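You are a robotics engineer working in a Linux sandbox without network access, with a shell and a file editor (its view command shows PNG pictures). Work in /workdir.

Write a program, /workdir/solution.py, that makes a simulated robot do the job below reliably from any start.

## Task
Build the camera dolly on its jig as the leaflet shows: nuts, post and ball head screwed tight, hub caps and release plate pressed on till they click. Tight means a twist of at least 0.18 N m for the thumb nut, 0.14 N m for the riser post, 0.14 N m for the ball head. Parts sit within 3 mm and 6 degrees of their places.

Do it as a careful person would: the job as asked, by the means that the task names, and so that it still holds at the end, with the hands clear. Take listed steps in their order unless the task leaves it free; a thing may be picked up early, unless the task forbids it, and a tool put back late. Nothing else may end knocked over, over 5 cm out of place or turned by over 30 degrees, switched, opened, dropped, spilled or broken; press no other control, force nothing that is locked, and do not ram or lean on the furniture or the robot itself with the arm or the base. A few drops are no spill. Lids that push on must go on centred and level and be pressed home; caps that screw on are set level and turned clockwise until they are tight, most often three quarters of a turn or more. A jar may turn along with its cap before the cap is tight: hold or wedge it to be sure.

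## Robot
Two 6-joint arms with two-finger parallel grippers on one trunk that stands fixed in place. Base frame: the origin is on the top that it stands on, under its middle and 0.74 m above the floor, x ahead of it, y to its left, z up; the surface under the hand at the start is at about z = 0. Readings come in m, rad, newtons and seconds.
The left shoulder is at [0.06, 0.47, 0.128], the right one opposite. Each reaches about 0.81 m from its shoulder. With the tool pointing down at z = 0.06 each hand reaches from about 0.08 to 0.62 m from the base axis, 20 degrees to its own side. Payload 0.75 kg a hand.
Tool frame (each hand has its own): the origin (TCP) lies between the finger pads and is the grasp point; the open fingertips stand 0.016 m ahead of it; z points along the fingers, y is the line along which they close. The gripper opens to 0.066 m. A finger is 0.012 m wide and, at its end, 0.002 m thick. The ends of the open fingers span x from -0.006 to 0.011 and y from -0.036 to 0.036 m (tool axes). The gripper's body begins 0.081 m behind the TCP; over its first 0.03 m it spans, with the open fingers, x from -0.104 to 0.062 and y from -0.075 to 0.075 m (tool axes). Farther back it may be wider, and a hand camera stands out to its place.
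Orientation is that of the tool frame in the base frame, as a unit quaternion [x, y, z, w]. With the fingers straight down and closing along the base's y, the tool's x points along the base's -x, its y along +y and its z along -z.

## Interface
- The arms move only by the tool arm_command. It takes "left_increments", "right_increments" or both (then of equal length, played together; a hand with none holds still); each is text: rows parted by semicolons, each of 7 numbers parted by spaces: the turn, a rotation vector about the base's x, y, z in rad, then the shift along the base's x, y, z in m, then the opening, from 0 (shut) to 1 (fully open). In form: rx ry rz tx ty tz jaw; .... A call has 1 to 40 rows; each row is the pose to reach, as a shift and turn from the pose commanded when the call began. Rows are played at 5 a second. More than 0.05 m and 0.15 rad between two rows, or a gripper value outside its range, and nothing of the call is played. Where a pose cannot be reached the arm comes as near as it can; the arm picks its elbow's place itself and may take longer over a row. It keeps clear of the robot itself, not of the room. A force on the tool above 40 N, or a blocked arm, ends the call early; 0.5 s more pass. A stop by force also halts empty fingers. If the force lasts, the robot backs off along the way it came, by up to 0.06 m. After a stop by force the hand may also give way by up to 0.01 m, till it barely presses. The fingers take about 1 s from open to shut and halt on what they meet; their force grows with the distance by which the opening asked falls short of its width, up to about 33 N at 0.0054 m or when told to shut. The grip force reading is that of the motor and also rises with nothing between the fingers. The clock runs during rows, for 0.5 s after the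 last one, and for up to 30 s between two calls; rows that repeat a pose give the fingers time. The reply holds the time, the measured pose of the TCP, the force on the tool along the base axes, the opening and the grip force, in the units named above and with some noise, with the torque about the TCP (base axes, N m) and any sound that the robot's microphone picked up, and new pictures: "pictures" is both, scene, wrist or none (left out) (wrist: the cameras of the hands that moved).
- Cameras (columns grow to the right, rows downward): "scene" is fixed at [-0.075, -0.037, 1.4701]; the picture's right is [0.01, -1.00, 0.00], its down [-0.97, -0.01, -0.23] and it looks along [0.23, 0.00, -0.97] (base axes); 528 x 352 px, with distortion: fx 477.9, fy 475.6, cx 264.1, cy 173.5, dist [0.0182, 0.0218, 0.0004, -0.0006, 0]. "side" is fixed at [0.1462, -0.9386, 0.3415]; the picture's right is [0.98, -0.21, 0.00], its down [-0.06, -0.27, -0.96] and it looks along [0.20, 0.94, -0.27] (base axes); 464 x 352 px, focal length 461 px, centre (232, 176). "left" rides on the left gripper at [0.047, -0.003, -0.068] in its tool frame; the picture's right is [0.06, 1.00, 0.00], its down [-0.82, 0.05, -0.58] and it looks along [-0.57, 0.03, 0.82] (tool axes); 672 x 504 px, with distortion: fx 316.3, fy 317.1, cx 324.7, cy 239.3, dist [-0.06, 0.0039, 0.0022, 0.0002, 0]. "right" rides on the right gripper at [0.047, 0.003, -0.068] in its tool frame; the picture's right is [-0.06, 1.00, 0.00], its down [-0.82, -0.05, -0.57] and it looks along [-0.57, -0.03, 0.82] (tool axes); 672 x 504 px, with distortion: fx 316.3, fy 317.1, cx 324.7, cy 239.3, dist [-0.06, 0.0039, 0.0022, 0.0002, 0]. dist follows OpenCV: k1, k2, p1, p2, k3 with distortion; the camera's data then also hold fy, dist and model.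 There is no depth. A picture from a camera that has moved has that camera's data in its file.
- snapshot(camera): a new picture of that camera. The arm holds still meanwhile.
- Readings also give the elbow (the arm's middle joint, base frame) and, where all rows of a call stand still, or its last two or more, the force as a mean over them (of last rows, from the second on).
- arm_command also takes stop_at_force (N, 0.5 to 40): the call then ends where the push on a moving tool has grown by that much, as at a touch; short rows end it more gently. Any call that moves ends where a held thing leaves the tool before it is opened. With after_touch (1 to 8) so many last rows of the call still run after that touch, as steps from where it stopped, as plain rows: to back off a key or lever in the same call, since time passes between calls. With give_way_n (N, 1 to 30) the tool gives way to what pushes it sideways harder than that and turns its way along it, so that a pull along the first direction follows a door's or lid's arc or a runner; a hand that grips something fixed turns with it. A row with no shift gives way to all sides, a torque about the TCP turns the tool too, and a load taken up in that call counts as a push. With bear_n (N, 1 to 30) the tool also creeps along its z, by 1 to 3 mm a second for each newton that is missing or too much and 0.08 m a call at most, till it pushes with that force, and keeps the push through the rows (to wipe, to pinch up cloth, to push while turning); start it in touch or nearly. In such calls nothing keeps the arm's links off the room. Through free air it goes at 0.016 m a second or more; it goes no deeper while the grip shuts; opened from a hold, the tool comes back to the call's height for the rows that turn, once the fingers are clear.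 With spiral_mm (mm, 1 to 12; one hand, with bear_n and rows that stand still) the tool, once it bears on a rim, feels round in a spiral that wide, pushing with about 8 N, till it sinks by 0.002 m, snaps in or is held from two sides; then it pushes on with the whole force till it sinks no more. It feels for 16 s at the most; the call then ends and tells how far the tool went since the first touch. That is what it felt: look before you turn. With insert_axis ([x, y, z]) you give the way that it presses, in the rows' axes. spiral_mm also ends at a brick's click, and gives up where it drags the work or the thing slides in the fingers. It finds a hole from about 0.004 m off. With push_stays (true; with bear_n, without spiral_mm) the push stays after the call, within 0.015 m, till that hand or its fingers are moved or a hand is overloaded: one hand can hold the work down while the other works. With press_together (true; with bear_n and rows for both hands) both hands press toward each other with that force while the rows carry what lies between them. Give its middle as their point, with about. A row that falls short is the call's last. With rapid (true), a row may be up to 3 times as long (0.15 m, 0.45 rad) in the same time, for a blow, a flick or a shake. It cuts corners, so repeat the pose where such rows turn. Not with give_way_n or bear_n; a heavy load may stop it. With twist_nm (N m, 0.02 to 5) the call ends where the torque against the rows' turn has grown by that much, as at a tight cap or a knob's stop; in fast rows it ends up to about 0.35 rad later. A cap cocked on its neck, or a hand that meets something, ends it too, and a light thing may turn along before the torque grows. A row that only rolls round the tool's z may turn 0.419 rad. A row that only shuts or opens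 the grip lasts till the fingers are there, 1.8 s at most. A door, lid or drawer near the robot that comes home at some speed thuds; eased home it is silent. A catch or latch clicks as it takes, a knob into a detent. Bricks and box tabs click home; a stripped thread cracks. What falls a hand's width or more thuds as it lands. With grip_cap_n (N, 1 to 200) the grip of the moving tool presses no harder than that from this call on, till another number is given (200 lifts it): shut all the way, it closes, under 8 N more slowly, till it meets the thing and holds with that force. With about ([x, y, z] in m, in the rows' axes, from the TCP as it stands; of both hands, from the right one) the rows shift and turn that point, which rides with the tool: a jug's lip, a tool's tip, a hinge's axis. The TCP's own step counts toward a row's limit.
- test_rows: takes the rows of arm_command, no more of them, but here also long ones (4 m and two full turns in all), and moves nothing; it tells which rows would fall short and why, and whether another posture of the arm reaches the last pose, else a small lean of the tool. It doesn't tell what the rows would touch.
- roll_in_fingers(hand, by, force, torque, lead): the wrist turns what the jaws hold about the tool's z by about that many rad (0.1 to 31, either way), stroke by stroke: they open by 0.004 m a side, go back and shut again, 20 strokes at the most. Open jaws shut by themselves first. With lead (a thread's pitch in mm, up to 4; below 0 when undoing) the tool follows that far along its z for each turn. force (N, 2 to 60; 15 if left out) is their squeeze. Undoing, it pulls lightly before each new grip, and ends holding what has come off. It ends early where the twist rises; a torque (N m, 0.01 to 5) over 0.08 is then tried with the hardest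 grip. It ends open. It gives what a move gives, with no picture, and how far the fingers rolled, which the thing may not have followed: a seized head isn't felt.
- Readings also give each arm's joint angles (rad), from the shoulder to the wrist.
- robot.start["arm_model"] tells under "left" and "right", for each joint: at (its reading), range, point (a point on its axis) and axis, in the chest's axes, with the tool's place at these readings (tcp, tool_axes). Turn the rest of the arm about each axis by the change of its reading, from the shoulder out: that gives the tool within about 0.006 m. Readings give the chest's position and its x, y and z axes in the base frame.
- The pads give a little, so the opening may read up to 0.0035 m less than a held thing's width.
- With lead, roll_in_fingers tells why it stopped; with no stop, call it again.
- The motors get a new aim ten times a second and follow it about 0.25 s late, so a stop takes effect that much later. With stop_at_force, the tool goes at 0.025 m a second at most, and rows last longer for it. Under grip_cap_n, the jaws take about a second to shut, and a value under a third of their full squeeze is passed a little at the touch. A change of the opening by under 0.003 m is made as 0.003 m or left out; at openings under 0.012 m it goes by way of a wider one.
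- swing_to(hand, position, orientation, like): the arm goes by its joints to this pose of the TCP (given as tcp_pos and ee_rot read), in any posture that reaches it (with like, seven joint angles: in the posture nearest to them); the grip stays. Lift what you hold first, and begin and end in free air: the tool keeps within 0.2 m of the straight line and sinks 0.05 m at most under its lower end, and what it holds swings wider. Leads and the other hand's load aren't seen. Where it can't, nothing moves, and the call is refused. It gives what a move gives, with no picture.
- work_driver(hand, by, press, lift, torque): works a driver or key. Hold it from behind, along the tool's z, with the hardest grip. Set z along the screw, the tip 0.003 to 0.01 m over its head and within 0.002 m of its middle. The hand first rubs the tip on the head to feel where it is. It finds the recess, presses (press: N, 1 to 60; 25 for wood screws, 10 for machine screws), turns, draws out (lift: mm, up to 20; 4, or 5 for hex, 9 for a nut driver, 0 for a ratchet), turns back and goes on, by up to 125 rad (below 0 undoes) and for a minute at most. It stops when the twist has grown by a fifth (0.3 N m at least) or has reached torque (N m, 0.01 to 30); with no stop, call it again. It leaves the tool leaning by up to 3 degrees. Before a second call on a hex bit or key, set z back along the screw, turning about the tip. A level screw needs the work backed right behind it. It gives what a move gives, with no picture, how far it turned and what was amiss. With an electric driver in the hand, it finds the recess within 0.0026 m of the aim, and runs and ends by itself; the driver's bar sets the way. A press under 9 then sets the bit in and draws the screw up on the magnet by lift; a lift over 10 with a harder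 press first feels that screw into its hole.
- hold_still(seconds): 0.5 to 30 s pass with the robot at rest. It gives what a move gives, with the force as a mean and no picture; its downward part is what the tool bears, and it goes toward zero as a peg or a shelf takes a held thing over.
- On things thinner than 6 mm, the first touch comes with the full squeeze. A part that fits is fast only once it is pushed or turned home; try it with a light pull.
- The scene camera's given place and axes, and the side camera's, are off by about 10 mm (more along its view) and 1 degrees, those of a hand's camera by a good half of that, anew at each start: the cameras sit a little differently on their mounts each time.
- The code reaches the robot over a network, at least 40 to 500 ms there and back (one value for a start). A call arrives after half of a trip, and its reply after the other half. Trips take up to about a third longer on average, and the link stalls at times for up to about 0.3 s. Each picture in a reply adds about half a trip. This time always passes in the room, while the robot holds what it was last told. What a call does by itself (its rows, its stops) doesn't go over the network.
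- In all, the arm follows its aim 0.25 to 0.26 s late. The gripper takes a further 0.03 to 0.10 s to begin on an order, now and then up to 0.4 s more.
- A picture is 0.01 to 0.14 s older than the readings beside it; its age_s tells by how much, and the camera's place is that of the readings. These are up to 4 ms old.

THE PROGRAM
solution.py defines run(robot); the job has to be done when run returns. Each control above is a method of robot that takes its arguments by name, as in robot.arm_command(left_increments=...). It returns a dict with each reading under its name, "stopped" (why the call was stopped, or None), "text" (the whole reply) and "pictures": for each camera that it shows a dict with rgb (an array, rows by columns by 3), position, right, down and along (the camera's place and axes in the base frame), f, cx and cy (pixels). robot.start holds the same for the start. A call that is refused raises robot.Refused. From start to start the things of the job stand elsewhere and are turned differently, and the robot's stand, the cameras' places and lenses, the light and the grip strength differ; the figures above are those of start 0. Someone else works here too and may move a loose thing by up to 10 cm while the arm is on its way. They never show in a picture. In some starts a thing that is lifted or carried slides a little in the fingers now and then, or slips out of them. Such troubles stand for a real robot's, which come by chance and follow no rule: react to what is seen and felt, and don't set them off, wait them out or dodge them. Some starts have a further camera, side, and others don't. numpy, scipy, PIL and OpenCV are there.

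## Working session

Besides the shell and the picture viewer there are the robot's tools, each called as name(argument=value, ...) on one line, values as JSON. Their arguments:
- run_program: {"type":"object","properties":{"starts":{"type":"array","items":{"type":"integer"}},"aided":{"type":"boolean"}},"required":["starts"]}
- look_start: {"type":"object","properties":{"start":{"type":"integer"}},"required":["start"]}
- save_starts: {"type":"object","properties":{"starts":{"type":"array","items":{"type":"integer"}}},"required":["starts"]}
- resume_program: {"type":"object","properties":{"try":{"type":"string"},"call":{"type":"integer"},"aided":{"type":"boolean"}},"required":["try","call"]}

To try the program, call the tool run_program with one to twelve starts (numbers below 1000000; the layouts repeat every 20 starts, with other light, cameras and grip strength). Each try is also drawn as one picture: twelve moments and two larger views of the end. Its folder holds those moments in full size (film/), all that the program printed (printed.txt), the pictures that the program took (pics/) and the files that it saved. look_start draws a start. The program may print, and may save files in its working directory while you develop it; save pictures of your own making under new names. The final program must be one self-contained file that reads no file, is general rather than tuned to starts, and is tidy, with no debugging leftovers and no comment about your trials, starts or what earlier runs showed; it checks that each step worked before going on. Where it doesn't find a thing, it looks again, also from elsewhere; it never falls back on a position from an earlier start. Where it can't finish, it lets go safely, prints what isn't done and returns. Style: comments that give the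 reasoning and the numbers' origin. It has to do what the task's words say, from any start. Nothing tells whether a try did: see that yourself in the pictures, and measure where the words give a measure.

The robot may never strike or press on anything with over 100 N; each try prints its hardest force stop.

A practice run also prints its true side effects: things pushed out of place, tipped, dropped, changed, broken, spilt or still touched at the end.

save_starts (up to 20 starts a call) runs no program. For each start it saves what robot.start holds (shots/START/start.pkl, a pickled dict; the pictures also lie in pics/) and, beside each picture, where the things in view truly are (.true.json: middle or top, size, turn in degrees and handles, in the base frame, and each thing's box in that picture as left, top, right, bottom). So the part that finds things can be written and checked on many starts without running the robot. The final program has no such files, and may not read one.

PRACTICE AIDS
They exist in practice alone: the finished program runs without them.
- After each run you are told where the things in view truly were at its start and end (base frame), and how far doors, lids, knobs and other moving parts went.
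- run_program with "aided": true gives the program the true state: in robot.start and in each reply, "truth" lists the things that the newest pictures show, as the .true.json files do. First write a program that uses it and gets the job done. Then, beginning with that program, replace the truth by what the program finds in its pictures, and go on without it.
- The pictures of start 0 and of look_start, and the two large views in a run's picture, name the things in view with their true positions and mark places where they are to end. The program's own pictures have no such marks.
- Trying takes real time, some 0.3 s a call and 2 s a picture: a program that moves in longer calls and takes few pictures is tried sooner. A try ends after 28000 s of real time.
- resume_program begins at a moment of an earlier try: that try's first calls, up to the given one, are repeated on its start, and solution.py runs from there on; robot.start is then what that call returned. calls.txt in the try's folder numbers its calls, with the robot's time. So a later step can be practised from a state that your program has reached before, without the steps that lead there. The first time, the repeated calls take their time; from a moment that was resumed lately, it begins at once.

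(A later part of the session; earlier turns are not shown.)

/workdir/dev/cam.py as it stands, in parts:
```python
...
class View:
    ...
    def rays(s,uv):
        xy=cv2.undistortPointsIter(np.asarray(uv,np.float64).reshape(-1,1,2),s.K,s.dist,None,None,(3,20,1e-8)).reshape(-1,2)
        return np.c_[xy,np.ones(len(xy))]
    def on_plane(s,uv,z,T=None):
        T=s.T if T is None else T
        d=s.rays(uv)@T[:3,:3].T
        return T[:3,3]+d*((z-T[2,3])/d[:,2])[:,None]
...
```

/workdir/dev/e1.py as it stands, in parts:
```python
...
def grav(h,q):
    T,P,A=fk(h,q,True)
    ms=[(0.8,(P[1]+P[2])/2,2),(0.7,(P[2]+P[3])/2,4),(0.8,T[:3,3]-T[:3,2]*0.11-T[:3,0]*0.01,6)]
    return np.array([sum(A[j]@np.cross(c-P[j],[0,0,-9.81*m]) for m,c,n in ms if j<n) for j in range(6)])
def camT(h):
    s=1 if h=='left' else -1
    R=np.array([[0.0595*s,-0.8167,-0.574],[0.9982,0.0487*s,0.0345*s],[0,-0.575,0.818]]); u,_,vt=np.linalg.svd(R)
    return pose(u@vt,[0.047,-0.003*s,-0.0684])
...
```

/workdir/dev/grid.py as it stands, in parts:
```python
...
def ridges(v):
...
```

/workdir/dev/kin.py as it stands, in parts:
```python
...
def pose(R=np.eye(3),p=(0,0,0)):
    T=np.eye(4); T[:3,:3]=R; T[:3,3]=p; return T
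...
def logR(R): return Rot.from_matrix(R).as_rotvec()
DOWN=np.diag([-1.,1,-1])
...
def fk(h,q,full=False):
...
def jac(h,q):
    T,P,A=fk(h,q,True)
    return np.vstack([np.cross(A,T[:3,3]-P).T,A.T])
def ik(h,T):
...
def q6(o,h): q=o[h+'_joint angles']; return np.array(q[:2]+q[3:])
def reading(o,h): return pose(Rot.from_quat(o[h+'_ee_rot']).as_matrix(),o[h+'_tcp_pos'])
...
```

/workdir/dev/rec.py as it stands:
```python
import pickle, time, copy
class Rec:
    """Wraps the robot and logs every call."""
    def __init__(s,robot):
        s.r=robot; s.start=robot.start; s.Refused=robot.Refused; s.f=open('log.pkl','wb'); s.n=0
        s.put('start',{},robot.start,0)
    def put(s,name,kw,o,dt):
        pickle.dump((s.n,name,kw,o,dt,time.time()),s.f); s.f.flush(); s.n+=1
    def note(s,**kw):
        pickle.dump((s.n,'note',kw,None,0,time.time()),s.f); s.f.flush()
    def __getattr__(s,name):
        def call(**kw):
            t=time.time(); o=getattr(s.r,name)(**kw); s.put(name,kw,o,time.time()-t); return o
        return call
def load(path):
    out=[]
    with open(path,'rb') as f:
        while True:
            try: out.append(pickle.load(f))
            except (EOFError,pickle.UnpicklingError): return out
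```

View /workdir/v/a.png

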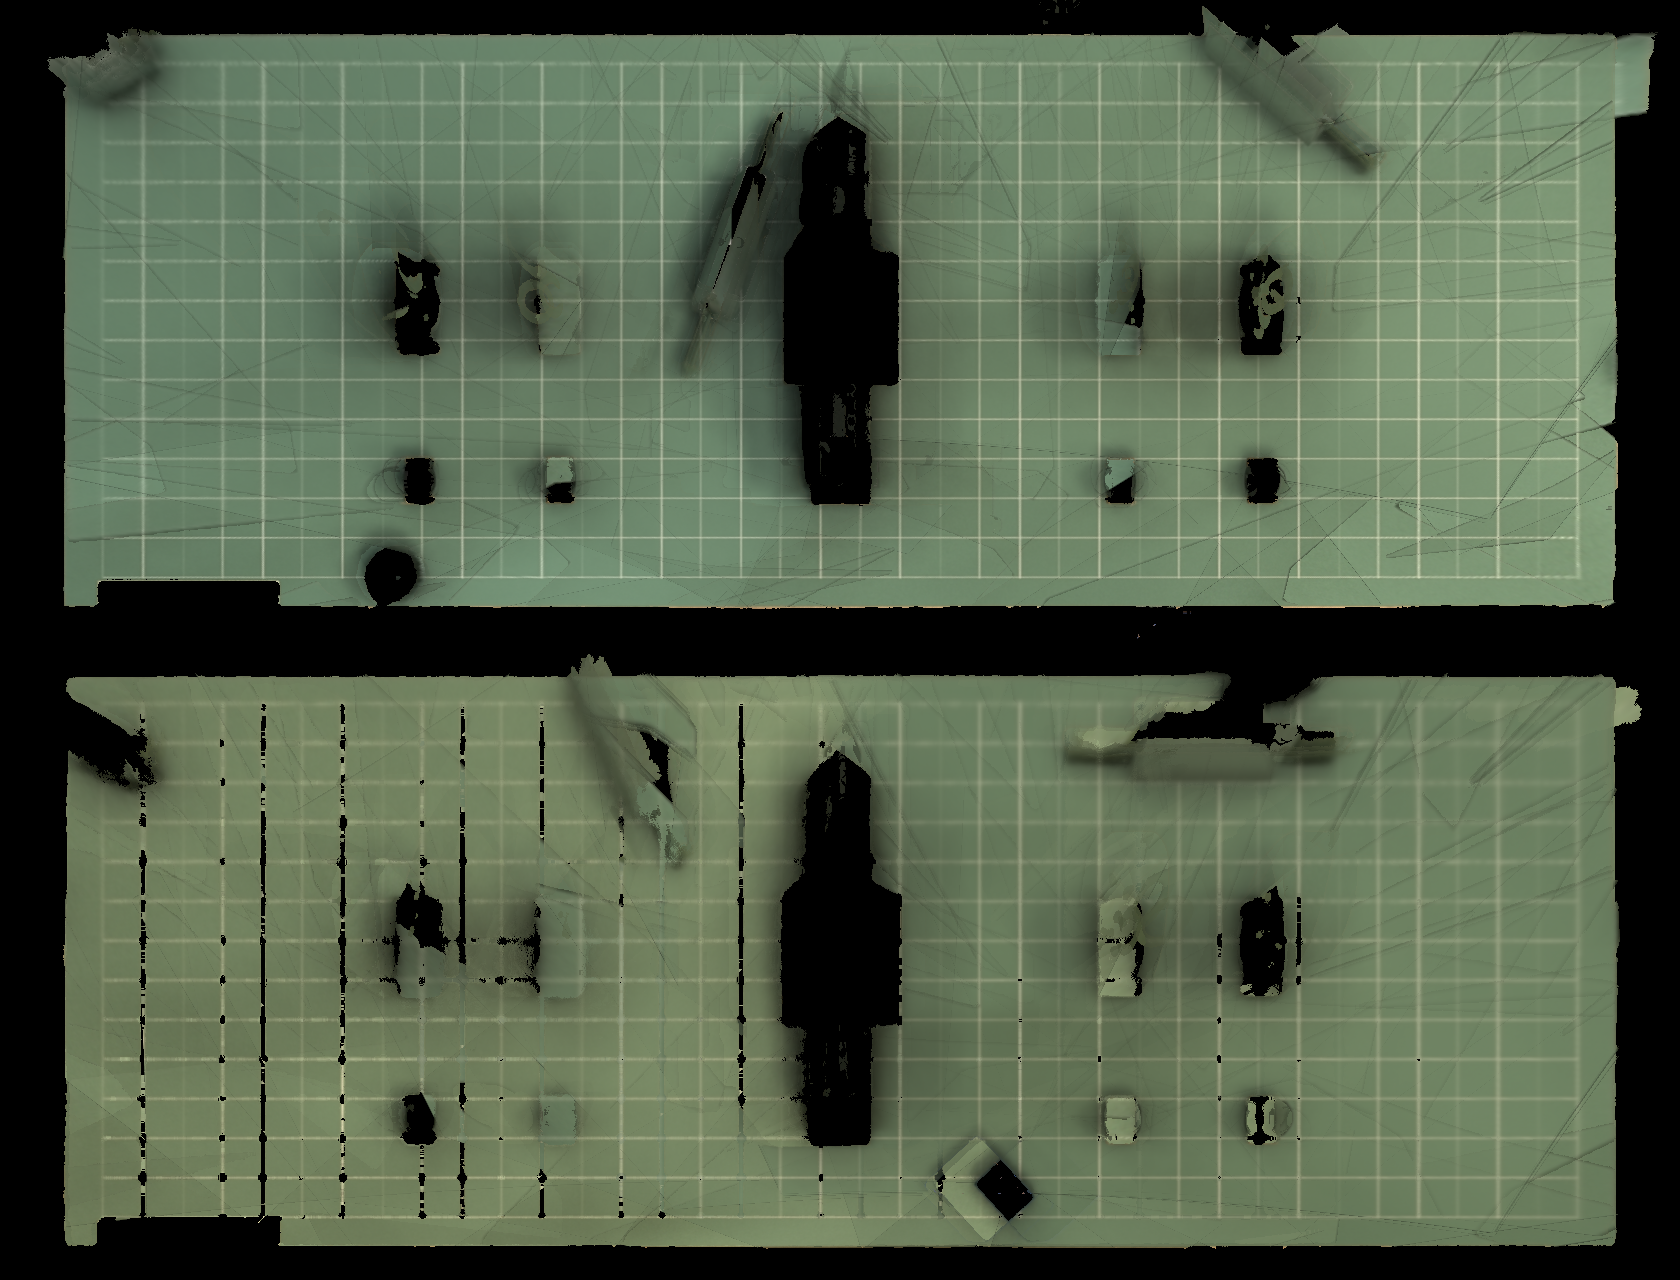

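```bash
cd /workdir/dev && cat > e4.py <<'E'
from e1 import *
import pickle
ALL,_=pickle.load(open('all2.pkl','rb'))
for s,h,q,v in ALL: v.T[1,3]+=.00996 if h=='left' else -.00996
nom=np.r_[(np.arange(14)-6.5)*.01975,(np.arange(39)-19)*.01992]
X=[nom[:14],nom[14:]]
obs=[]
for s,h,q,v in ALL:
    uv,n,st=ridges(v); P=v.on_plane(uv,MAT_Z); t=v.on_plane(uv+np.c_[-n[:,1],n[:,0]],MAT_Z)-P
    ax=(np.abs(t[:,1])>np.abs(t[:,0])).astype(int)^1
    obs.append((v,v.rays(uv),ax,st))
for it in range(14):
    nl=53; H=np.zeros((nl,nl)); b=np.zeros(nl); cnt=np.zeros(nl); stg=np.zeros(nl); back=[]; rr=[]
    for v,d,ax,st in obs:
        R=v.T[:3,:3]; p=v.T[:3,3]; i=np.arange(len(d)); D=d@R.T; t=(MAT_Z-p[2])/D[:,2]; P=p+D*t[:,None]
        allx=np.r_[X[0],X[1]]
        k=np.where(ax==0,np.abs(P[:,0,None]-X[0]).argmin(1),14+np.abs(P[:,1,None]-X[1]).argmin(1))
        r=P[i,ax]-allx[k]; g=np.eye(3)[ax]-np.outer(D[i,ax]/D[:,2],[0,0,1]); J=np.c_[g,np.cross(P-p,g)]
        px=v.K[0,0]/(t*np.linalg.norm((g@R)[:,:2],axis=1)); w=px**2/(1+(r*px/(1.5 if it<4 else .5))**2)**2*(t>0)
        A=J.T@(J*w[:,None]); a=-J.T@(w*r); E=-np.eye(nl)[k]; B=J.T@(E*w[:,None]); Ai=np.linalg.inv(A)
        H+=E.T@(E*w[:,None])-B.T@Ai@B; b+=-E.T@(w*r)-B.T@Ai@a; back.append((Ai,a,B)); ok=np.abs(r*px)<1; cnt+=np.bincount(k[ok],minlength=nl); stg+=np.bincount(k[ok],st[ok],minlength=nl); rr+=list((r*px)[ok])
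    dl=np.linalg.solve(H+1e6*np.eye(nl),b+1e6*(nom-allx)); X=[X[0]+dl[:14],X[1]+dl[14:]]
    for (v,*_),(Ai,a,B) in zip(obs,back):
        x=Ai@(a-B@dl); v.T=pose(rot(x[3:])@v.T[:3,:3],v.T[:3,3]+x[:3])
print(np.std(rr)); print(X[0]*1e3); print(X[1]*1e3); print(cnt.astype(int)); print(stg/cnt*100)
for k in (0,1):
    c=np.polyfit(np.arange(len(X[k])),X[k],1,w=np.sqrt(cnt[:14] if k==0 else cnt[14:])); print(c*1e3,(X[k]-np.polyval(c,np.arange(len(X[k]))))*1e3)
pickle.dump((ALL,X),open('all3.pkl','wb'))
for s in (0,2,5):
  for h in ('right','left'):
    D=[(q,v.T,grav(h,q)) for s_,h_,q,v in ALL if s_==s and h_==h]
    sig=np.r_[[.02]*6,[.005]*6,[.005]*3,[.01]*3,1,1,.02]
    def pred(x,q,g):
        T=fk(h,q+x[:6]+x[6:12]*g)@camT(h)@pose(rot(x[15:18]),x[12:15]); T[:2,3]-=x[18:20]; return T
    def res(x):
        r=[]
        for q,T,g in D:
            P=pred(x,q,g); d=(T[:3,3]-[0,0,MAT_Z])*(1+x[20])+[0,0,MAT_Z]-P[:3,3]
            r+=[*(d/.0003),*(logR(T[:3,:3]@P[:3,:3].T)/.001)]
        return np.r_[r,x/sig]
    x=least_squares(res,np.zeros(21)).x
    r=res(x)[:-21].reshape(-1,6)
    print(s,h,'off',np.degrees(x[:6]),'comp',x[6:12]*1e3,'cam',x[12:15]*1e3,np.degrees(x[15:18]),x[18:]*1e3)
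    print('  rms mm',r[:,:3].std(0)*.3,'deg',np.degrees(r[:,3:].std(0)*.001))
    if s==0 and h=='right':
        for (q,T,g),rr in list(zip(D,r))[:18]: print('     ',rr[:3]*.3,np.degrees(rr[3:]*.001))
E
python3 e4.py 2>&1 | grep -v -i warn
```

```text
0.13629716021466748
[-127.88 -108.21  -88.55  -68.85  -49.20  -29.54   -9.86    9.83   29.55   49.19   68.86   88.54  108.22  127.89]
[-377.25 -357.82 -337.65 -317.48 -298.09 -277.91 -258.55 -238.34 -218.15 -198.75 -178.59 -159.23 -139.01 -118.84  -99.45  -79.29  -59.97  -39.73  -19.53   -0.11   20.08   39.49   59.62   79.78
   99.15  119.30  138.67  158.89  179.06  198.44  218.61  238.04  258.18  278.35  297.74  317.90  337.30  357.48  377.69]
[12598 23909 20928 27253 40747 37557 25097 19468 14709 17749 16255 13206 11536 11654  5748  2009  9947  7437 12549 11050  6568 11217  6727 17857 15051  5989 13729 14241 20820 16912  8052 10311  1599
  1916  1777  1267  9459  8101 12235  9320  2672  5032  4669  6703  3472  1771  5006  3051  4629  3767  1246  2959  1751]
[6.01 6.40 5.82 5.91 6.51 5.46 5.66 5.29 4.61 5.10 4.50 4.31 4.31 3.59 3.97 1.22 6.06 2.41 7.05 5.45 1.29 7.23 2.83 8.17 6.13 1.41 7.57 2.92 8.16 6.15 1.35 7.60 2.74 8.05 6.02 1.50 7.90 2.93 8.46
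 6.33 1.53 8.04 3.20 8.92 6.55 1.60 8.23 3.02 8.16 5.96 1.39 6.94 2.42]
[  19.68 -127.90] [ 0.01  0.01 -0.01  0.02 -0.00 -0.02 -0.02 -0.01  0.04  0.01 -0.00  0.00  0.00  0.00]
[  19.86 -377.36] [ 0.10 -0.33 -0.02  0.29 -0.18  0.14 -0.37 -0.02  0.31 -0.15  0.15 -0.35  0.01  0.32 -0.16  0.14 -0.40 -0.02  0.31 -0.12  0.20 -0.25  0.02  0.33 -0.17  0.12 -0.37 -0.02  0.29 -0.19  0.12 -0.31 -0.03
  0.28 -0.20  0.11 -0.36 -0.04  0.31]
0 right off [-0.64  0.20  0.17  1.97 -0.24  2.06] comp [-0.00 -0.21 -1.82  1.12  1.88  1.80] cam [2.05 5.51 6.17] [-0.07 -0.46  0.28] [317.15  25.87   3.53]
  rms mm [0.22 0.21 0.17] deg [0.04 0.03 0.06]
      [-0.20  0.44  0.33] [-0.00 -0.01  0.07]
      [-0.29  0.16 -0.08] [-0.00 -0.00  0.04]
      [ 0.24 -0.10  0.01] [-0.01  0.00 -0.06]
      [ 0.11 -0.25 -0.24] [-0.04  0.00 -0.01]
      [ 0.04 -0.10  0.27] [ 0.03 -0.00 -0.01]
      [-0.06 -0.28 -0.46] [-0.03  0.03 -0.03]
      [0.36 0.02 0.26] [ 0.07 -0.03 -0.04]
      [-0.04  0.15 -0.08] [ 0.02  0.05 -0.04]
      [0.08 0.04 0.02] [-0.02  0.00 -0.02]
      [-0.20 -0.20 -0.06] [-0.05  0.03 -0.02]
      [0.03 0.04 0.15] [ 0.06 -0.03 -0.01]
      [-0.09 -0.14  0.04] [-0.01 -0.00 -0.01]
      [ 0.15  0.00 -0.01] [-0.01  0.00  0.02]
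      [0.15 0.03 0.00] [-0.01  0.01 -0.01]
      [ 0.12  0.04 -0.07] [-0.01 -0.01 -0.01]
      [ 0.17 -0.05 -0.00] [-0.00  0.01 -0.01]
      [ 0.06  0.01 -0.07] [-0.01 -0.00 -0.00]
      [-0.60 -0.11  0.27] [ 0.08 -0.04  0.15]
0 left off [ 1.18  0.01  0.16 -3.88 -0.08  1.63] comp [ 0.00  0.17 -0.82  6.30  3.57 -0.60] cam [-1.37  4.66  5.28] [ 0.04 -0.15 -0.58] [315.78  28.26   5.23]
  rms mm [0.11 0.26 0.20] deg [0.05 0.03 0.09]
2 right off [ 1.21  0.29  0.84 -3.69  4.01  1.04] comp [ 0.00 -0.01 -4.17 10.33  0.11  1.11] cam [-1.38  1.11 -2.46] [ 0.65 -0.06  0.29] [351.84 -26.36   8.49]
  rms mm [0.34 0.35 0.33] deg [0.05 0.09 0.04]
2 left off [ 0.11  0.01 -0.47  0.06  0.31 -0.14] comp [-0.00 -0.20  0.84  3.79  4.37 -0.82] cam [-1.43 -0.79  4.99] [-0.37 -0.11 -0.01] [365.25 -27.01   5.05]
  rms mm [0.31 0.36 0.17] deg [0.06 0.06 0.10]
5 right off [ 0.16  0.10 -0.06 -0.38  0.14  0.30] comp [ 0.00  0.04 -0.82  4.74  6.87 -0.02] cam [-4.90  1.07  5.86] [-0.16  0.05  0.19] [315.24 -76.31   7.43]
  rms mm [0.24 0.28 0.25] deg [0.05 0.05 0.07]
5 left off [ 0.14 -0.15  0.03 -0.24 -0.02  0.52] comp [ 0.00 -0.03  0.71  4.89  1.78  0.65] cam [4.89 5.14 0.22] [-0.18  0.56  0.17] [315.38 -74.93   4.58]
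  rms mm [0.11 0.26 0.23] deg [0.08 0.03 0.07]
```

```bash
cd /workdir/dev && cat > e5.py <<'E'
from e1 import *
import pickle
rows=[]
for s in (0,2,5):
    L=load(f'../runs/004_start{s}/log.pkl'); prev={}
    for l in L:
        if l[1]!='note': o=l[3]; nm=l[1]; continue
        h=l[2]['h']; qc=ik(h,l[2]['cmd']); qr=ik(h,reading(o,h))
        if h in prev and l[0]>58 and nm=='arm_command': rows.append((s,h,qc-prev[h][0],qr-prev[h][1],qc-qr,grav(h,qr),qr))
        prev[h]=(qc,qr)
for j in range(6):
  print('joint',j)
  for s in (0,2,5):
   for h in ('left','right'):
    R=[r for r in rows if r[0]==s and r[1]==h and abs(r[2][j])>.06]
    if len(R)<5: continue
    sg=np.array([np.sign(r[2][j]) for r in R]); g=np.array([r[5][j] for r in R]); e=np.array([r[4][j] for r in R])
    A=np.c_[g,sg,sg*abs(g)] if j in(1,2) else np.c_[g,sg] if j in (3,4) else np.c_[sg]
    c=np.linalg.lstsq(A,e,rcond=None)[0]; print('  ',s,h,len(R),c*1e3,'res %.1f'%(np.std(e-A@c)*1e3),'g %.2f..%.2f'%(g.min(),g.max()))
for i in range(20):
    s=pickle.load(open(f'/workdir/shots/{i}/start.pkl','rb')); out=[]
    for h in ('left','right'):
        im=cv2.GaussianBlur(s['pictures'][h]['rgb'],(0,0),2).reshape(-1,3).astype(float); im=im[im[:,1]>60]
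        k=im[:,1]/np.sqrt(im[:,0]*im[:,2]+1); k=np.minimum(k,im[:,1]/(im[:,0]+1)*1.15); m=im[k>np.percentile(k,85)]
        raw=s['pictures'][h]['rgb'].astype(np.float32)
        out.append(str(np.median(m,0).round())+' noise %.1f'%(np.median(np.abs(raw-cv2.GaussianBlur(raw,(0,0),1.5))[:120])*1.48))
    print(i,*out)
E
python3 e5.py
```

```text
joint 0
   0 left 8 [6.19] res 3.0 g 0.00..0.00
   0 right 8 [3.90] res 1.9 g 0.00..0.00
   2 left 8 [4.42] res 3.5 g 0.00..0.00
   2 right 10 [5.14] res 5.1 g 0.00..0.00
   5 left 9 [3.34] res 1.6 g 0.00..0.00
   5 right 8 [4.01] res 2.9 g 0.00..0.00
joint 1
   0 left 9 [-1.73 33.10 -4.10] res 10.0 g 2.63..7.28
   0 right 8 [-3.94  9.39  1.22] res 8.9 g 2.67..7.55
   2 left 8 [-4.24  0.65  4.00] res 5.2 g 2.69..7.54
   2 right 9 [-3.25 10.70  2.50] res 4.9 g 2.66..7.60
   5 left 6 [-3.47  4.42  2.86] res 2.9 g 2.67..6.64
   5 right 10 [-3.38 12.73  1.65] res 2.4 g 2.69..8.19
joint 2
   0 left 9 [ -2.35 155.97 -46.26] res 7.9 g 3.01..3.39
   0 right 10 [ -1.30 -50.74  18.59] res 7.8 g 2.94..3.39
   2 left 8 [ -1.82 149.05 -41.72] res 8.2 g 3.03..3.41
   2 right 9 [ -2.79 216.19 -61.27] res 8.2 g 3.14..3.39
   5 left 8 [ -2.59  97.52 -26.50] res 2.9 g 3.10..3.44
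   5 right 10 [ -2.62 -22.53  11.21] res 3.2 g 3.05..3.42
joint 3
   0 left 8 [-28.41   0.41] res 4.7 g -0.15..0.27
   0 right 8 [-26.57   2.77] res 2.8 g -0.20..0.13
   2 left 10 [-17.75   4.10] res 2.1 g -0.20..0.24
   2 right 8 [-7.94  4.68] res 2.8 g -0.08..0.26
   5 left 9 [-2.97  3.74] res 5.8 g -0.11..0.29
   5 right 10 [-23.73   2.15] res 1.9 g -0.22..0.21
joint 4
   0 left 9 [-40.27   0.95] res 6.5 g -0.22..0.21
   0 right 9 [-8.86  3.72] res 5.1 g -0.20..0.17
   2 left 9 [-50.68   3.98] res 4.7 g -0.19..0.17
   2 right 10 [-16.29   5.53] res 5.8 g -0.11..0.25
   5 left 7 [-11.93   7.29] res 3.8 g -0.22..0.28
   5 right 8 [-19.55   4.47] res 4.1 g -0.20..0.06
joint 5
   0 left 9 [6.72] res 5.9 g -0.02..0.02
   0 right 10 [7.71] res 2.4 g -0.02..0.02
   2 left 10 [5.15] res 4.9 g -0.02..0.02
   2 right 10 [10.25] res 5.0 g -0.02..0.03
   5 left 9 [6.52] res 3.8 g -0.03..0.02
   5 right 9 [6.19] res 3.5 g -0.03..0.03
0 [ 90.00 113.00  91.00] noise 1.6 [107.00 129.00 100.00] noise 2.6
1 [ 81.00 100.00  73.00] noise 3.2 [ 94.00 115.00  85.00] noise 3.1
2 [100.00 113.00  82.00] noise 2.6 [110.00 130.00  98.00] noise 1.5
3 [77.00 95.00 74.00] noise 1.5 [101.00 120.00  92.00] noise 1.6
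4 [78.00 95.00 70.00] noise 1.6 [ 99.00 116.00  85.00] noise 2.8
5 [ 94.00 110.00  80.00] noise 1.6 [109.00 130.00  97.00] noise 1.7
6 [ 96.00 116.00  86.00] noise 2.4 [136.00 158.00 115.00] noise 1.9
7 [ 99.00 117.00  88.00] noise 1.4 [ 95.00 112.00  82.00] noise 2.5
8 [ 95.00 118.00  90.00] noise 3.4 [ 91.00 108.00  78.00] noise 1.6
9 [119.00 146.00 112.00] noise 3.6 [ 96.00 117.00  86.00] noise 3.2
10 [103.00 119.00  87.00] noise 3.1 [ 87.00 109.00  83.00] noise 1.6
11 [ 91.00 110.00  81.00] noise 2.8 [ 95.00 115.00  86.00] noise 1.6
12 [ 93.00 115.00  86.00] noise 1.6 [ 85.00 104.00  76.00] noise 1.8
13 [ 95.00 122.00  92.00] noise 2.9 [122.00 147.00 108.00] noise 2.0
14 [ 83.00 108.00  81.00] noise 1.4 [117.00 141.00 101.00] noise 2.7
15 [ 85.00 108.00  83.00] noise 2.4 [ 98.00 121.00  91.00] noise 3.5
16 [ 99.00 121.00  89.00] noise 2.8 [102.00 124.00  91.00] noise 2.1
17 [73.00 92.00 70.00] noise 2.4 [100.00 124.00  96.00] noise 2.0
18 [ 92.00 108.00  80.00] noise 2.9 [ 89.00 104.00  76.00] noise 1.8
19 [ 88.00 101.00  73.00] noise 1.5 [ 99.00 116.00  83.00] noise 1.7
```

```bash
cd /workdir && cat > solution.py <<'E'
import sys; sys.path.insert(0,'/workdir/dev')
from kin import *; from rec import Rec
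def run(robot):
    robot=Rec(robot); cmd={}
    def swing(h,T):
        o=robot.swing_to(hand=h,position=list(T[:3,3]),orientation=list(Rot.from_matrix(T[:3,:3]).as_quat())); cmd[h]=T
        robot.note(h=h,cmd=T); return o
    def play(h,Ts,jaw=1,pic='none',tag='',**kw):
        T0=cmd[h]
        rows=[' '.join('%.6f'%v for v in [*logR(T[:3,:3]@T0[:3,:3].T),*(T[:3,3]-T0[:3,3]),jaw]) for T in Ts]
        o=robot.arm_command(**{h+'_increments':';'.join(rows)},pictures=pic,**kw); cmd[h]=Ts[-1]
        robot.note(h=h,cmd=cmd[h],tag=tag); return o
    o=swing('left',pose(DOWN,[0.27,0.33,0.2]))
    o=swing('right',pose(DOWN,[0.33,-0.08,0.14]))
    h='right'; q0=ik(h,cmd[h]); F=lambda d: fk(h,q0+np.array(d)*1e-3)
    for j in (0,1,4):
        e=np.eye(6)[j]
        play(h,[F(-50*e)]*2,tag='pre')
        for a in np.arange(12)*1.0: play(h,[F(a*e)],tag=f'step{j}')
    w=np.array([4,19,10,3,5,6.])
    rng=np.random.default_rng(1)
    for k in range(6):
        play(h,[F(rng.choice([-40,40],6))]*2,tag='pre')
        play(h,[F(a*w) for a in (1.6,-1.4,1.2,-1.0,.8,-.6,0)],tag='dither1')
    for k in range(6):
        play(h,[F(rng.choice([-40,40],6))]*2,tag='pre')
        play(h,[F(a*w) for a in (1.4,1.4,-1.2,-1.2,1.0,1.0,-.8,-.8,0)],tag='dither2')
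    for k in range(6):
        play(h,[F(rng.choice([-40,40],6))]*2,tag='pre')
        play(h,[F(a*w) for a in (-2,-2,0.5,1,1)],tag='oneside')
        play(h,[F(0*w)],tag='relax')
    for k in range(6):
        play(h,[F(0*w)],tag='same')
E
```

```text
(no output)
```

run_program(starts=[0])

```text
start 0: the program crashed; ended at 47 s after 51 calls; force stops 0; side effects: none; picture: runs/005_start0/film.png
truly, at the start (base frame, m): dolly axle middle [0.35, 0.089, 0.019], turned 161.0 degrees; skate wheel middle [0.32, 0.175, 0.037], turned 0.0 degrees; skate wheel middle [0.32, -0.125, 0.037], turned 0.0 degrees; dolly axle middle [0.433, -0.2, 0.019], turned -132.0 degrees; skate wheel middle [0.32, 0.245, 0.037], turned 0.0 degrees; skate wheel middle [0.32, -0.195, 0.037], turned 0.0 degrees; thumb nut middle [0.188, 0.256, 0.018], turned 120.0 degrees; hub cap middle [0.235, 0.175, 0.019], turned 19.0 degrees; hub cap middle [0.235, -0.125, 0.019], turned 19.0 degrees; thumb nut middle [0.291, -0.383, 0.012], turned 86.0 degrees; hub cap middle [0.235, 0.245, 0.019], turned 19.0 degrees; hub cap middle [0.235, -0.195, 0.019], turned 19.0 degrees; riser post middle [0.439, 0.389, 0.024], turned 122.0 degrees; ball head middle [0.494, -0.363, 0.023], turned -126.0 degrees; release plate middle [0.148, -0.149, 0.007], turned 2.0 degrees; dolly deck middle [0.315, 0.025, 0.051], turned -90.0 degrees
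truly, at the end (base frame, m): dolly axle middle [0.35, 0.089, 0.019], turned 161.0 degrees; skate wheel middle [0.32, 0.175, 0.037], turned 0.0 degrees; skate wheel middle [0.32, -0.125, 0.037], turned 0.0 degrees; dolly axle middle [0.433, -0.2, 0.019], turned -132.0 degrees; skate wheel middle [0.32, 0.245, 0.037], turned 0.0 degrees; skate wheel middle [0.32, -0.195, 0.037], turned 0.0 degrees; thumb nut middle [0.188, 0.256, 0.018], turned 120.0 degrees; hub cap middle [0.235, 0.175, 0.019], turned 19.0 degrees; hub cap middle [0.235, -0.125, 0.019], turned 19.0 degrees; thumb nut middle [0.291, -0.383, 0.012], turned 86.0 degrees; hub cap middle [0.235, 0.245, 0.019], turned 19.0 degrees; hub cap middle [0.235, -0.195, 0.019], turned 19.0 degrees; riser post middle [0.439, 0.389, 0.024], turned 122.0 degrees; ball head middle [0.494, -0.363, 0.023], turned -126.0 degrees; release plate middle [0.148, -0.149, 0.007], turned 2.0 degrees; dolly deck middle [0.315, 0.025, 0.051], turned -90.0 degrees
Traceback (most recent call last):
  File "solution.py", line 24, in run
    play(h,[F(a*w) for a in (1.6,-1.4,1.2,-1.0,.8,-.6,0)],tag='dither1')
    ~~~~^^^^^^^^^^^^^^^^^^^^^^^^^^^^^^^^^^^^^^^^^^^^^^^^^^^^^^^^^^^^^^^^
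  File "solution.py", line 11, in play
    o=robot.arm_command(**{h+'_increments':';'.join(rows)},pictures=pic,**kw); cmd[h]=Ts[-1]
  File "/workdir/dev/rec.py", line 13, in call
    t=time.time(); o=getattr(s.r,name)(**kw); s.put(name,kw,o,time.time()-t); return o
                     ~~~~~~~~~~~~~~~~~^^^^^^
Refused: row 1 steps farther than a row can; nothing moved
```

```bash
cd /workdir/dev && python3 - <<'E'
from rec import load; from kin import *
np.set_printoptions(precision=1,suppress=True,linewidth=200,floatmode='fixed')
L=load(f'../runs/005_start0/log.pkl'); T0=pose(DOWN,[0.33,-0.08,0.14]); q0=ik('right',T0)
for l in L:
    if l[1]!='note': o=l[3]; continue
    tag=l[2].get('tag')
    if not tag or tag=='pre': continue
    h='right'; qc=ik(h,l[2]['cmd']); T=reading(o,h); qr=ik(h,T)
    print(tag,'%.0f'%np.abs((qc-q0)*1e3).max(),(qr-q0)*1e3,(T[:3,3]-T0[:3,3])*1e3)
E
```

```text
step0 0 [-4.3  5.3  1.3  1.0 -1.0  1.5] [ 1.5 -1.1 -2.9]
step0 1 [-3.1  6.5 -0.3  1.5  2.1  2.7] [ 0.8 -0.9 -3.0]
step0 2 [-1.0  6.1  5.4 -0.1 -4.3  3.0] [ 0.2 -0.6 -4.5]
step0 3 [ 0.2  7.3  3.8  1.5 -2.8  0.0] [-0.5  0.0 -4.6]
step0 4 [ 0.4  7.2  4.6  1.5 -3.5  0.2] [-0.6  0.0 -4.8]
step0 5 [ 1.3  7.1  5.5  1.5 -4.3  1.1] [-1.0  0.2 -5.0]
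step0 6 [ 4.4  7.9  4.9  0.4 -2.8  2.4] [-2.1  0.8 -5.2]
step0 7 [ 4.6  7.8  5.4  0.4 -3.2  0.6] [-2.2  0.8 -5.3]
step0 8 [ 6.9  7.2  6.3  0.4 -3.6  0.9] [-3.2  1.3 -5.3]
step0 9 [ 8.1  6.4  8.3  1.6 -6.4  1.9] [-3.8  1.8 -5.5]
step0 10 [ 8.1  6.4  8.6  1.6 -6.7  1.9] [-3.8  1.8 -5.6]
step0 11 [ 8.7  7.5  7.2  0.4 -4.7  2.7] [-3.9  1.8 -5.7]
step1 0 [1.2 8.8 3.9 1.4 2.9 1.0] [-1.5 -0.7 -5.3]
step1 1 [1.1 9.4 3.6 1.4 2.6 0.9] [-1.4 -0.6 -5.5]
step1 2 [1.1 9.9 3.0 1.4 2.6 0.9] [-1.3 -0.5 -5.6]
step1 3 [ 1.9 10.4  3.3 -1.4  2.3  2.1] [-1.2 -0.6 -5.9]
step1 4 [ 2.2  9.7  4.7 -1.9 -1.1  2.4] [-1.0 -0.3 -6.0]
step1 5 [ 2.1 10.3  4.4 -1.9 -1.4  2.4] [-0.9 -0.2 -6.2]
step1 6 [ 2.0 10.1  5.4 -1.9 -2.2  2.2] [-0.9 -0.3 -6.4]
step1 7 [ 1.0 11.2  6.0 -0.8 -5.6  1.1] [-0.4  0.0 -7.1]
step1 8 [ 1.5 19.3  3.2 -1.0  3.5  1.7] [ -1.2  -0.8 -10.1]
step1 9 [ 1.5 19.8  2.2 -1.0  4.1  1.6] [ -1.1  -0.7 -10.0]
step1 10 [ 1.4 20.3  1.3 -1.0  4.4  1.6] [ -1.0  -0.6 -10.0]
step1 11 [ 2.1 20.9  1.0 -2.6  3.0  2.5] [ -0.8  -0.3 -10.2]
step4 0 [ 1.7 21.1  4.1 -0.9 -6.3  1.8] [ -0.3   0.7 -11.2]
step4 1 [ 1.7 20.3  5.6 -0.9 -7.1  1.8] [ -0.4   0.5 -11.3]
step4 2 [ 1.4 19.8  6.8 -0.9 -7.7  1.5] [ -0.4   0.3 -11.4]
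step4 3 [ 1.5 19.3  7.9 -0.9 -8.3  1.6] [ -0.5   0.2 -11.5]
step4 4 [ 1.8 20.8  5.9 -2.0 -6.2  2.1] [ -0.4   0.2 -11.6]
step4 5 [ 0.4 19.8  7.6 -1.1  5.8  0.5] [ -1.6  -2.4 -11.6]
step4 6 [ 0.4 19.8  7.4 -1.1  6.1  0.5] [ -1.6  -2.4 -11.5]
step4 7 [ 0.4 19.8  7.4 -1.1  6.1  0.5] [ -1.6  -2.4 -11.5]
step4 8 [ 0.4 19.7  7.2 -1.1  6.4  0.5] [ -1.6  -2.4 -11.4]
step4 9 [ 0.4 19.7  7.2 -1.1  6.4  0.5] [ -1.6  -2.4 -11.4]
step4 10 [ 0.4 19.7  7.2 -1.1  6.4  0.5] [ -1.6  -2.4 -11.4]
step4 11 [ 0.4 19.7  7.2 -1.1  6.4  0.5] [ -1.6  -2.4 -11.4]
dither1 0 [-3.4 29.1 19.2 -1.4 -7.8 -1.2] [ -0.2  -3.6 -19.4]
dither1 0 [ 1.5 30.7 -0.5 -2.8  2.0 -0.1] [ -0.2   0.0 -14.4]
dither1 0 [ 2.4 29.0  4.1 -2.8  6.2  4.8] [ -1.7  -1.4 -14.9]
dither1 0 [-0.2 11.9  8.4 -4.8  0.7  0.4] [-0.3 -2.3 -8.1]
```

```bash
cd /workdir/dev && cat >> kin.py <<'E'
def best_q(o,h):
    q=q6(o,h); Tr=reading(o,h); q0=q.copy()
    for _ in range(2):
        T=fk(h,q); J=jac(h,q); w=np.r_[[1/1e-4]*3,[1/1.5e-3]*3]
        A=np.vstack([J*w[:,None],np.eye(6)/8e-4]); b=np.r_[w*np.r_[Tr[:3,3]-T[:3,3],logR(Tr[:3,:3]@T[:3,:3].T)],(q0-q)/8e-4]
        q=q+np.linalg.lstsq(A,b,rcond=None)[0]
    return q
E
python3 - <<'E'
from rec import load; from kin import *
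np.set_printoptions(precision=1,suppress=True,linewidth=200,floatmode='fixed')
L=load(f'../runs/005_start0/log.pkl'); T0=pose(DOWN,[0.33,-0.08,0.14]); q0=ik('right',T0)
for l in L:
    if l[1]!='note': o=l[3]; continue
    tag=l[2].get('tag')
    if not tag: continue
    h='right'; qc=ik(h,l[2]['cmd']); T=reading(o,h); qr=best_q(o,h)
    print('%.1f'%o['t'],tag,'%.0f'%np.abs((qc-q0)*1e3).max(),(q6(o,h)-q0)*1e3,(qr-q0)*1e3,(T[:3,3]-T0[:3,3])*1e3,o[h+'_contact_force'])
E
```

```text
3.8 pre 50 [-50.3   7.4  -3.3   2.0   5.3  -2.3] [-51.0   6.6  -3.4   1.5   5.5  -2.5] [ 19.2 -14.3  -2.1] [1.2, 0.3, 3.1]
4.6 step0 0 [-3.3  7.4 -0.3  2.0 -0.7 -0.3] [-4.5  6.1  0.1  1.5  0.1  0.1] [ 1.5 -1.1 -2.9] [-0.6, 0.3, 2.1]
5.4 step0 1 [-3.3  7.4 -0.3  2.0 -0.7  1.7] [-3.3  6.1  0.5  2.0  0.7  1.9] [ 0.8 -0.9 -3.0] [-0.8, -0.3, 2.1]
6.1 step0 2 [-2.3  7.4  3.7  2.0 -3.7 -0.3] [-1.9  6.8  4.3  1.8 -3.2  0.2] [ 0.2 -0.6 -4.5] [2.0, 2.4, 2.7]
6.9 step0 3 [ 1.7  7.4  3.7  2.0 -3.7 -0.3] [ 0.3  7.2  4.1  1.5 -3.3 -0.2] [-0.5  0.0 -4.6] [-0.1, 0.5, 1.7]
7.7 step0 4 [ 1.7  7.4  3.7  2.0 -3.7 -0.3] [ 0.5  7.4  4.3  1.5 -3.3 -0.1] [-0.6  0.0 -4.8] [0.8, 0.1, 0.3]
8.4 step0 5 [ 1.7  7.4  5.7  2.0 -3.7 -0.3] [ 1.2  7.2  5.4  1.8 -4.0  0.0] [-1.0  0.2 -5.0] [2.5, 2.7, 2.2]
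9.2 step0 6 [ 3.7  7.4  5.7  2.0 -3.7 -0.3] [ 3.8  7.4  5.7  1.8 -3.7  0.2] [-2.1  0.8 -5.2] [-0.8, -1.9, 0.9]
10.0 step0 7 [ 4.7  9.4  5.7  2.0 -3.7 -0.3] [ 4.2  7.9  5.4  1.5 -3.3 -0.2] [-2.2  0.8 -5.3] [-0.4, -1.3, 0.7]
10.8 step0 8 [ 6.7  9.4  5.7  0.0 -3.7 -0.3] [ 7.0  7.7  5.7  0.3 -3.0  0.0] [-3.2  1.3 -5.3] [0.0, -1.6, 0.0]
11.5 step0 9 [ 8.7  9.4  5.7  0.0 -3.7 -0.3] [ 8.5  8.1  5.7  0.5 -3.5  0.3] [-3.8  1.8 -5.5] [-0.3, -0.8, -0.1]
12.3 step0 10 [ 8.7  9.4  5.7  0.0 -3.7 -0.3] [ 8.5  8.2  5.8  0.5 -3.5  0.3] [-3.8  1.8 -5.6] [-1.0, -1.9, 0.3]
13.1 step0 11 [ 8.7  9.4  5.7  0.0 -3.7 -0.3] [ 8.7  8.4  5.9  0.4 -3.3  0.4] [-3.9  1.8 -5.7] [-0.8, -0.6, 0.6]
14.1 pre 50 [ 1.7 -3.6  5.7 -2.0 -0.7 -0.3] [ 2.3 -4.7  6.6 -1.4  0.4  0.3] [-1.7 -1.0  0.3] [1.3, 3.3, -1.8]
14.8 step1 0 [ 1.7  9.4  3.7  0.0  3.3 -0.3] [1.6 9.0 3.6 0.4 3.3 0.1] [-1.5 -0.7 -5.3] [-4.0, -6.3, -2.1]
15.6 step1 1 [ 1.7 10.4  1.7  0.0  3.3 -0.3] [ 1.5 10.1  2.4  0.4  3.8  0.1] [-1.4 -0.6 -5.5] [-4.5, -7.0, -2.1]
16.4 step1 2 [ 1.7 10.4  1.7  0.0  3.3 -0.3] [ 1.5 10.5  2.2  0.4  3.5  0.1] [-1.3 -0.5 -5.6] [-3.5, -5.6, -1.4]
17.1 step1 3 [ 1.7 12.4  1.7  0.0  3.3 -0.3] [ 1.5 11.3  1.9 -0.2  3.8  0.1] [-1.2 -0.6 -5.9] [-1.8, -3.8, 0.4]
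17.9 step1 4 [ 1.7 12.4  1.7  0.0  1.3 -0.3] [ 1.5 11.4  2.1 -0.3  1.7  0.1] [-1.0 -0.3 -6.0] [-0.9, -0.1, 1.6]
18.7 step1 5 [ 1.7 12.4  1.7  0.0 -0.7 -0.3] [ 1.5 11.5  2.6 -0.3  0.2  0.1] [-0.9 -0.2 -6.2] [-0.4, 0.9, 1.5]
19.4 step1 6 [ 1.7 12.4  1.7  0.0 -0.7 -0.3] [ 1.4 11.7  2.9 -0.4  0.3  0.1] [-0.9 -0.3 -6.4] [-0.6, -0.7, 0.9]
20.3 step1 7 [ 1.7 14.4  1.7  0.0 -1.7 -0.3] [ 0.9 13.6  2.3 -0.3 -1.4  0.0] [-0.4  0.0 -7.1] [-1.7, -3.4, 0.2]
21.1 step1 8 [ 1.7 21.4 -0.3  0.0  5.3 -0.3] [ 1.2 20.9  0.8 -0.2  6.0  0.1] [ -1.2  -0.8 -10.1] [-3.5, -6.0, -2.2]
21.9 step1 9 [ 1.7 21.4 -0.3  0.0  5.3 -0.3] [ 1.2 20.9  0.4 -0.3  5.9  0.1] [ -1.1  -0.7 -10.0] [-4.0, -5.9, -1.3]
22.6 step1 10 [ 1.7 21.4 -0.3  0.0  5.3 -0.3] [ 1.2 21.0  0.2 -0.3  5.6  0.1] [ -1.0  -0.6 -10.0] [0.1, -0.7, 1.5]
23.4 step1 11 [ 1.7 21.4 -0.3  0.0  3.3 -0.3] [ 1.3 21.3  0.3 -0.6  3.7  0.1] [ -0.8  -0.3 -10.2] [0.6, 1.0, 2.3]
24.4 pre 50 [  1.7  21.4   3.7   0.0 -50.7  -0.3] [  1.4  20.8   4.5  -0.3 -50.0   0.1] [  4.6   7.7 -11.2] [2.0, 2.7, 1.7]
25.1 step4 0 [ 1.7 21.4  3.7  0.0 -7.7 -0.3] [ 1.4 20.9  4.3 -0.1 -6.9  0.1] [ -0.3   0.7 -11.2] [1.7, 1.5, 0.6]
25.9 step4 1 [ 1.7 21.4  3.7  0.0 -7.7 -0.3] [ 1.4 20.8  4.8 -0.2 -6.6  0.1] [ -0.4   0.5 -11.3] [2.3, 2.9, 0.2]
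26.7 step4 2 [ 1.7 21.4  3.7  0.0 -5.7 -0.3] [ 1.2 21.2  4.5 -0.2 -5.3  0.1] [ -0.4   0.3 -11.4] [2.2, 3.7, 0.8]
27.4 step4 3 [ 1.7 21.4  5.7  0.0 -5.7 -0.3] [ 1.2 20.7  5.7 -0.2 -5.8  0.1] [ -0.5   0.2 -11.5] [2.4, 3.3, 0.8]
28.2 step4 4 [ 1.7 21.4  5.7  0.0 -5.7 -0.3] [ 1.2 21.0  5.5 -0.5 -5.8  0.1] [ -0.4   0.2 -11.6] [3.6, 4.3, 0.9]
29.0 step4 5 [ 1.7 21.4  5.7  0.0  6.3 -0.3] [ 0.3 20.7  6.4 -0.7  7.0 -0.1] [ -1.6  -2.4 -11.6] [-2.1, -2.3, -1.7]
29.9 step4 6 [ 1.7 21.4  5.7  0.0  6.3 -0.3] [ 0.3 20.5  6.3 -0.7  7.1 -0.1] [ -1.6  -2.4 -11.5] [-1.2, -2.2, -1.3]
30.6 step4 7 [ 1.7 21.4  5.7  0.0  6.3 -0.3] [ 0.3 20.5  6.3 -0.7  7.1 -0.1] [ -1.6  -2.4 -11.5] [-0.1, -0.7, -0.3]
31.4 step4 8 [ 1.7 21.4  5.7  0.0  6.3 -0.3] [ 0.3 20.3  6.3 -0.7  7.1 -0.1] [ -1.6  -2.4 -11.4] [0.4, -0.1, -0.4]
32.2 step4 9 [ 1.7 21.4  5.7  0.0  6.3 -0.3] [ 0.3 20.3  6.3 -0.7  7.1 -0.1] [ -1.6  -2.4 -11.4] [-0.5, 0.5, 0.8]
32.9 step4 10 [ 1.7 21.4  5.7 -2.0  6.3 -0.3] [ 0.8 20.3  6.3 -2.0  7.1  0.0] [ -1.6  -2.4 -11.4] [0.6, -0.1, -0.5]
33.7 step4 11 [ 1.7 21.4  5.7 -2.0  6.3 -0.3] [ 0.8 20.3  6.3 -2.0  7.1  0.0] [ -1.6  -2.4 -11.4] [1.7, 2.7, 1.3]
34.7 pre 40 [-36.3  44.4  39.7  37.0 -36.7 -36.3] [-36.4  42.7  40.3  36.8 -35.7 -36.0] [  6.3  -8.3 -31.9] [0.5, 1.4, 2.3]
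36.6 dither1 0 [-3.3 31.4 15.7 -2.0 -5.7 -3.3] [-3.3 30.7 16.6 -1.7 -5.1 -2.8] [ -0.2  -3.6 -19.4] [0.0, -0.9, -2.9]
37.6 pre 40 [ 38.7  47.4 -28.3 -40.0  40.3 -36.3] [ 38.2  46.0 -28.0 -40.4  41.2 -36.0] [ -9.0   4.6 -13.2] [-5.3, -7.5, -2.5]
39.6 dither1 0 [ 1.7 33.4 -5.3 -3.0  5.3 -0.3] [ 1.6 33.0 -4.2 -3.0  5.9 -0.2] [ -0.2   0.0 -14.4] [0.3, 0.9, -0.7]
40.5 pre 40 [-38.3  42.4 -26.3 -37.0  40.3  34.7] [-38.1  42.0 -26.2 -37.2  40.1  34.6] [ 19.7 -16.2 -11.9] [-5.5, -6.0, -2.1]
42.5 dither1 0 [ 1.7 30.4  3.7 -2.0  5.3  3.7] [ 2.1 29.2  4.0 -2.0  6.1  3.9] [ -1.7  -1.4 -14.9] [-1.7, -2.7, -1.5]
43.5 pre 40 [-31.3   3.4  32.7  30.0  38.3  41.7] [-31.4   3.0  33.8  29.6  39.2  41.6] [ -2.2 -18.1 -10.8] [5.5, 7.8, 0.4]
45.5 dither1 0 [-0.3 14.4  3.7 -3.0  5.3 -0.3] [-0.7 14.3  4.4 -3.6  5.2 -0.2] [-0.3 -2.3 -8.1] [-3.5, -6.5, -2.3]
46.4 pre 40 [ 41.7   2.4 -28.3  31.0 -29.7 -31.3] [ 41.6   2.2 -28.3  31.1 -29.7 -31.1] [-14.9  24.8   7.8] [-0.5, -0.9, -2.8]
```

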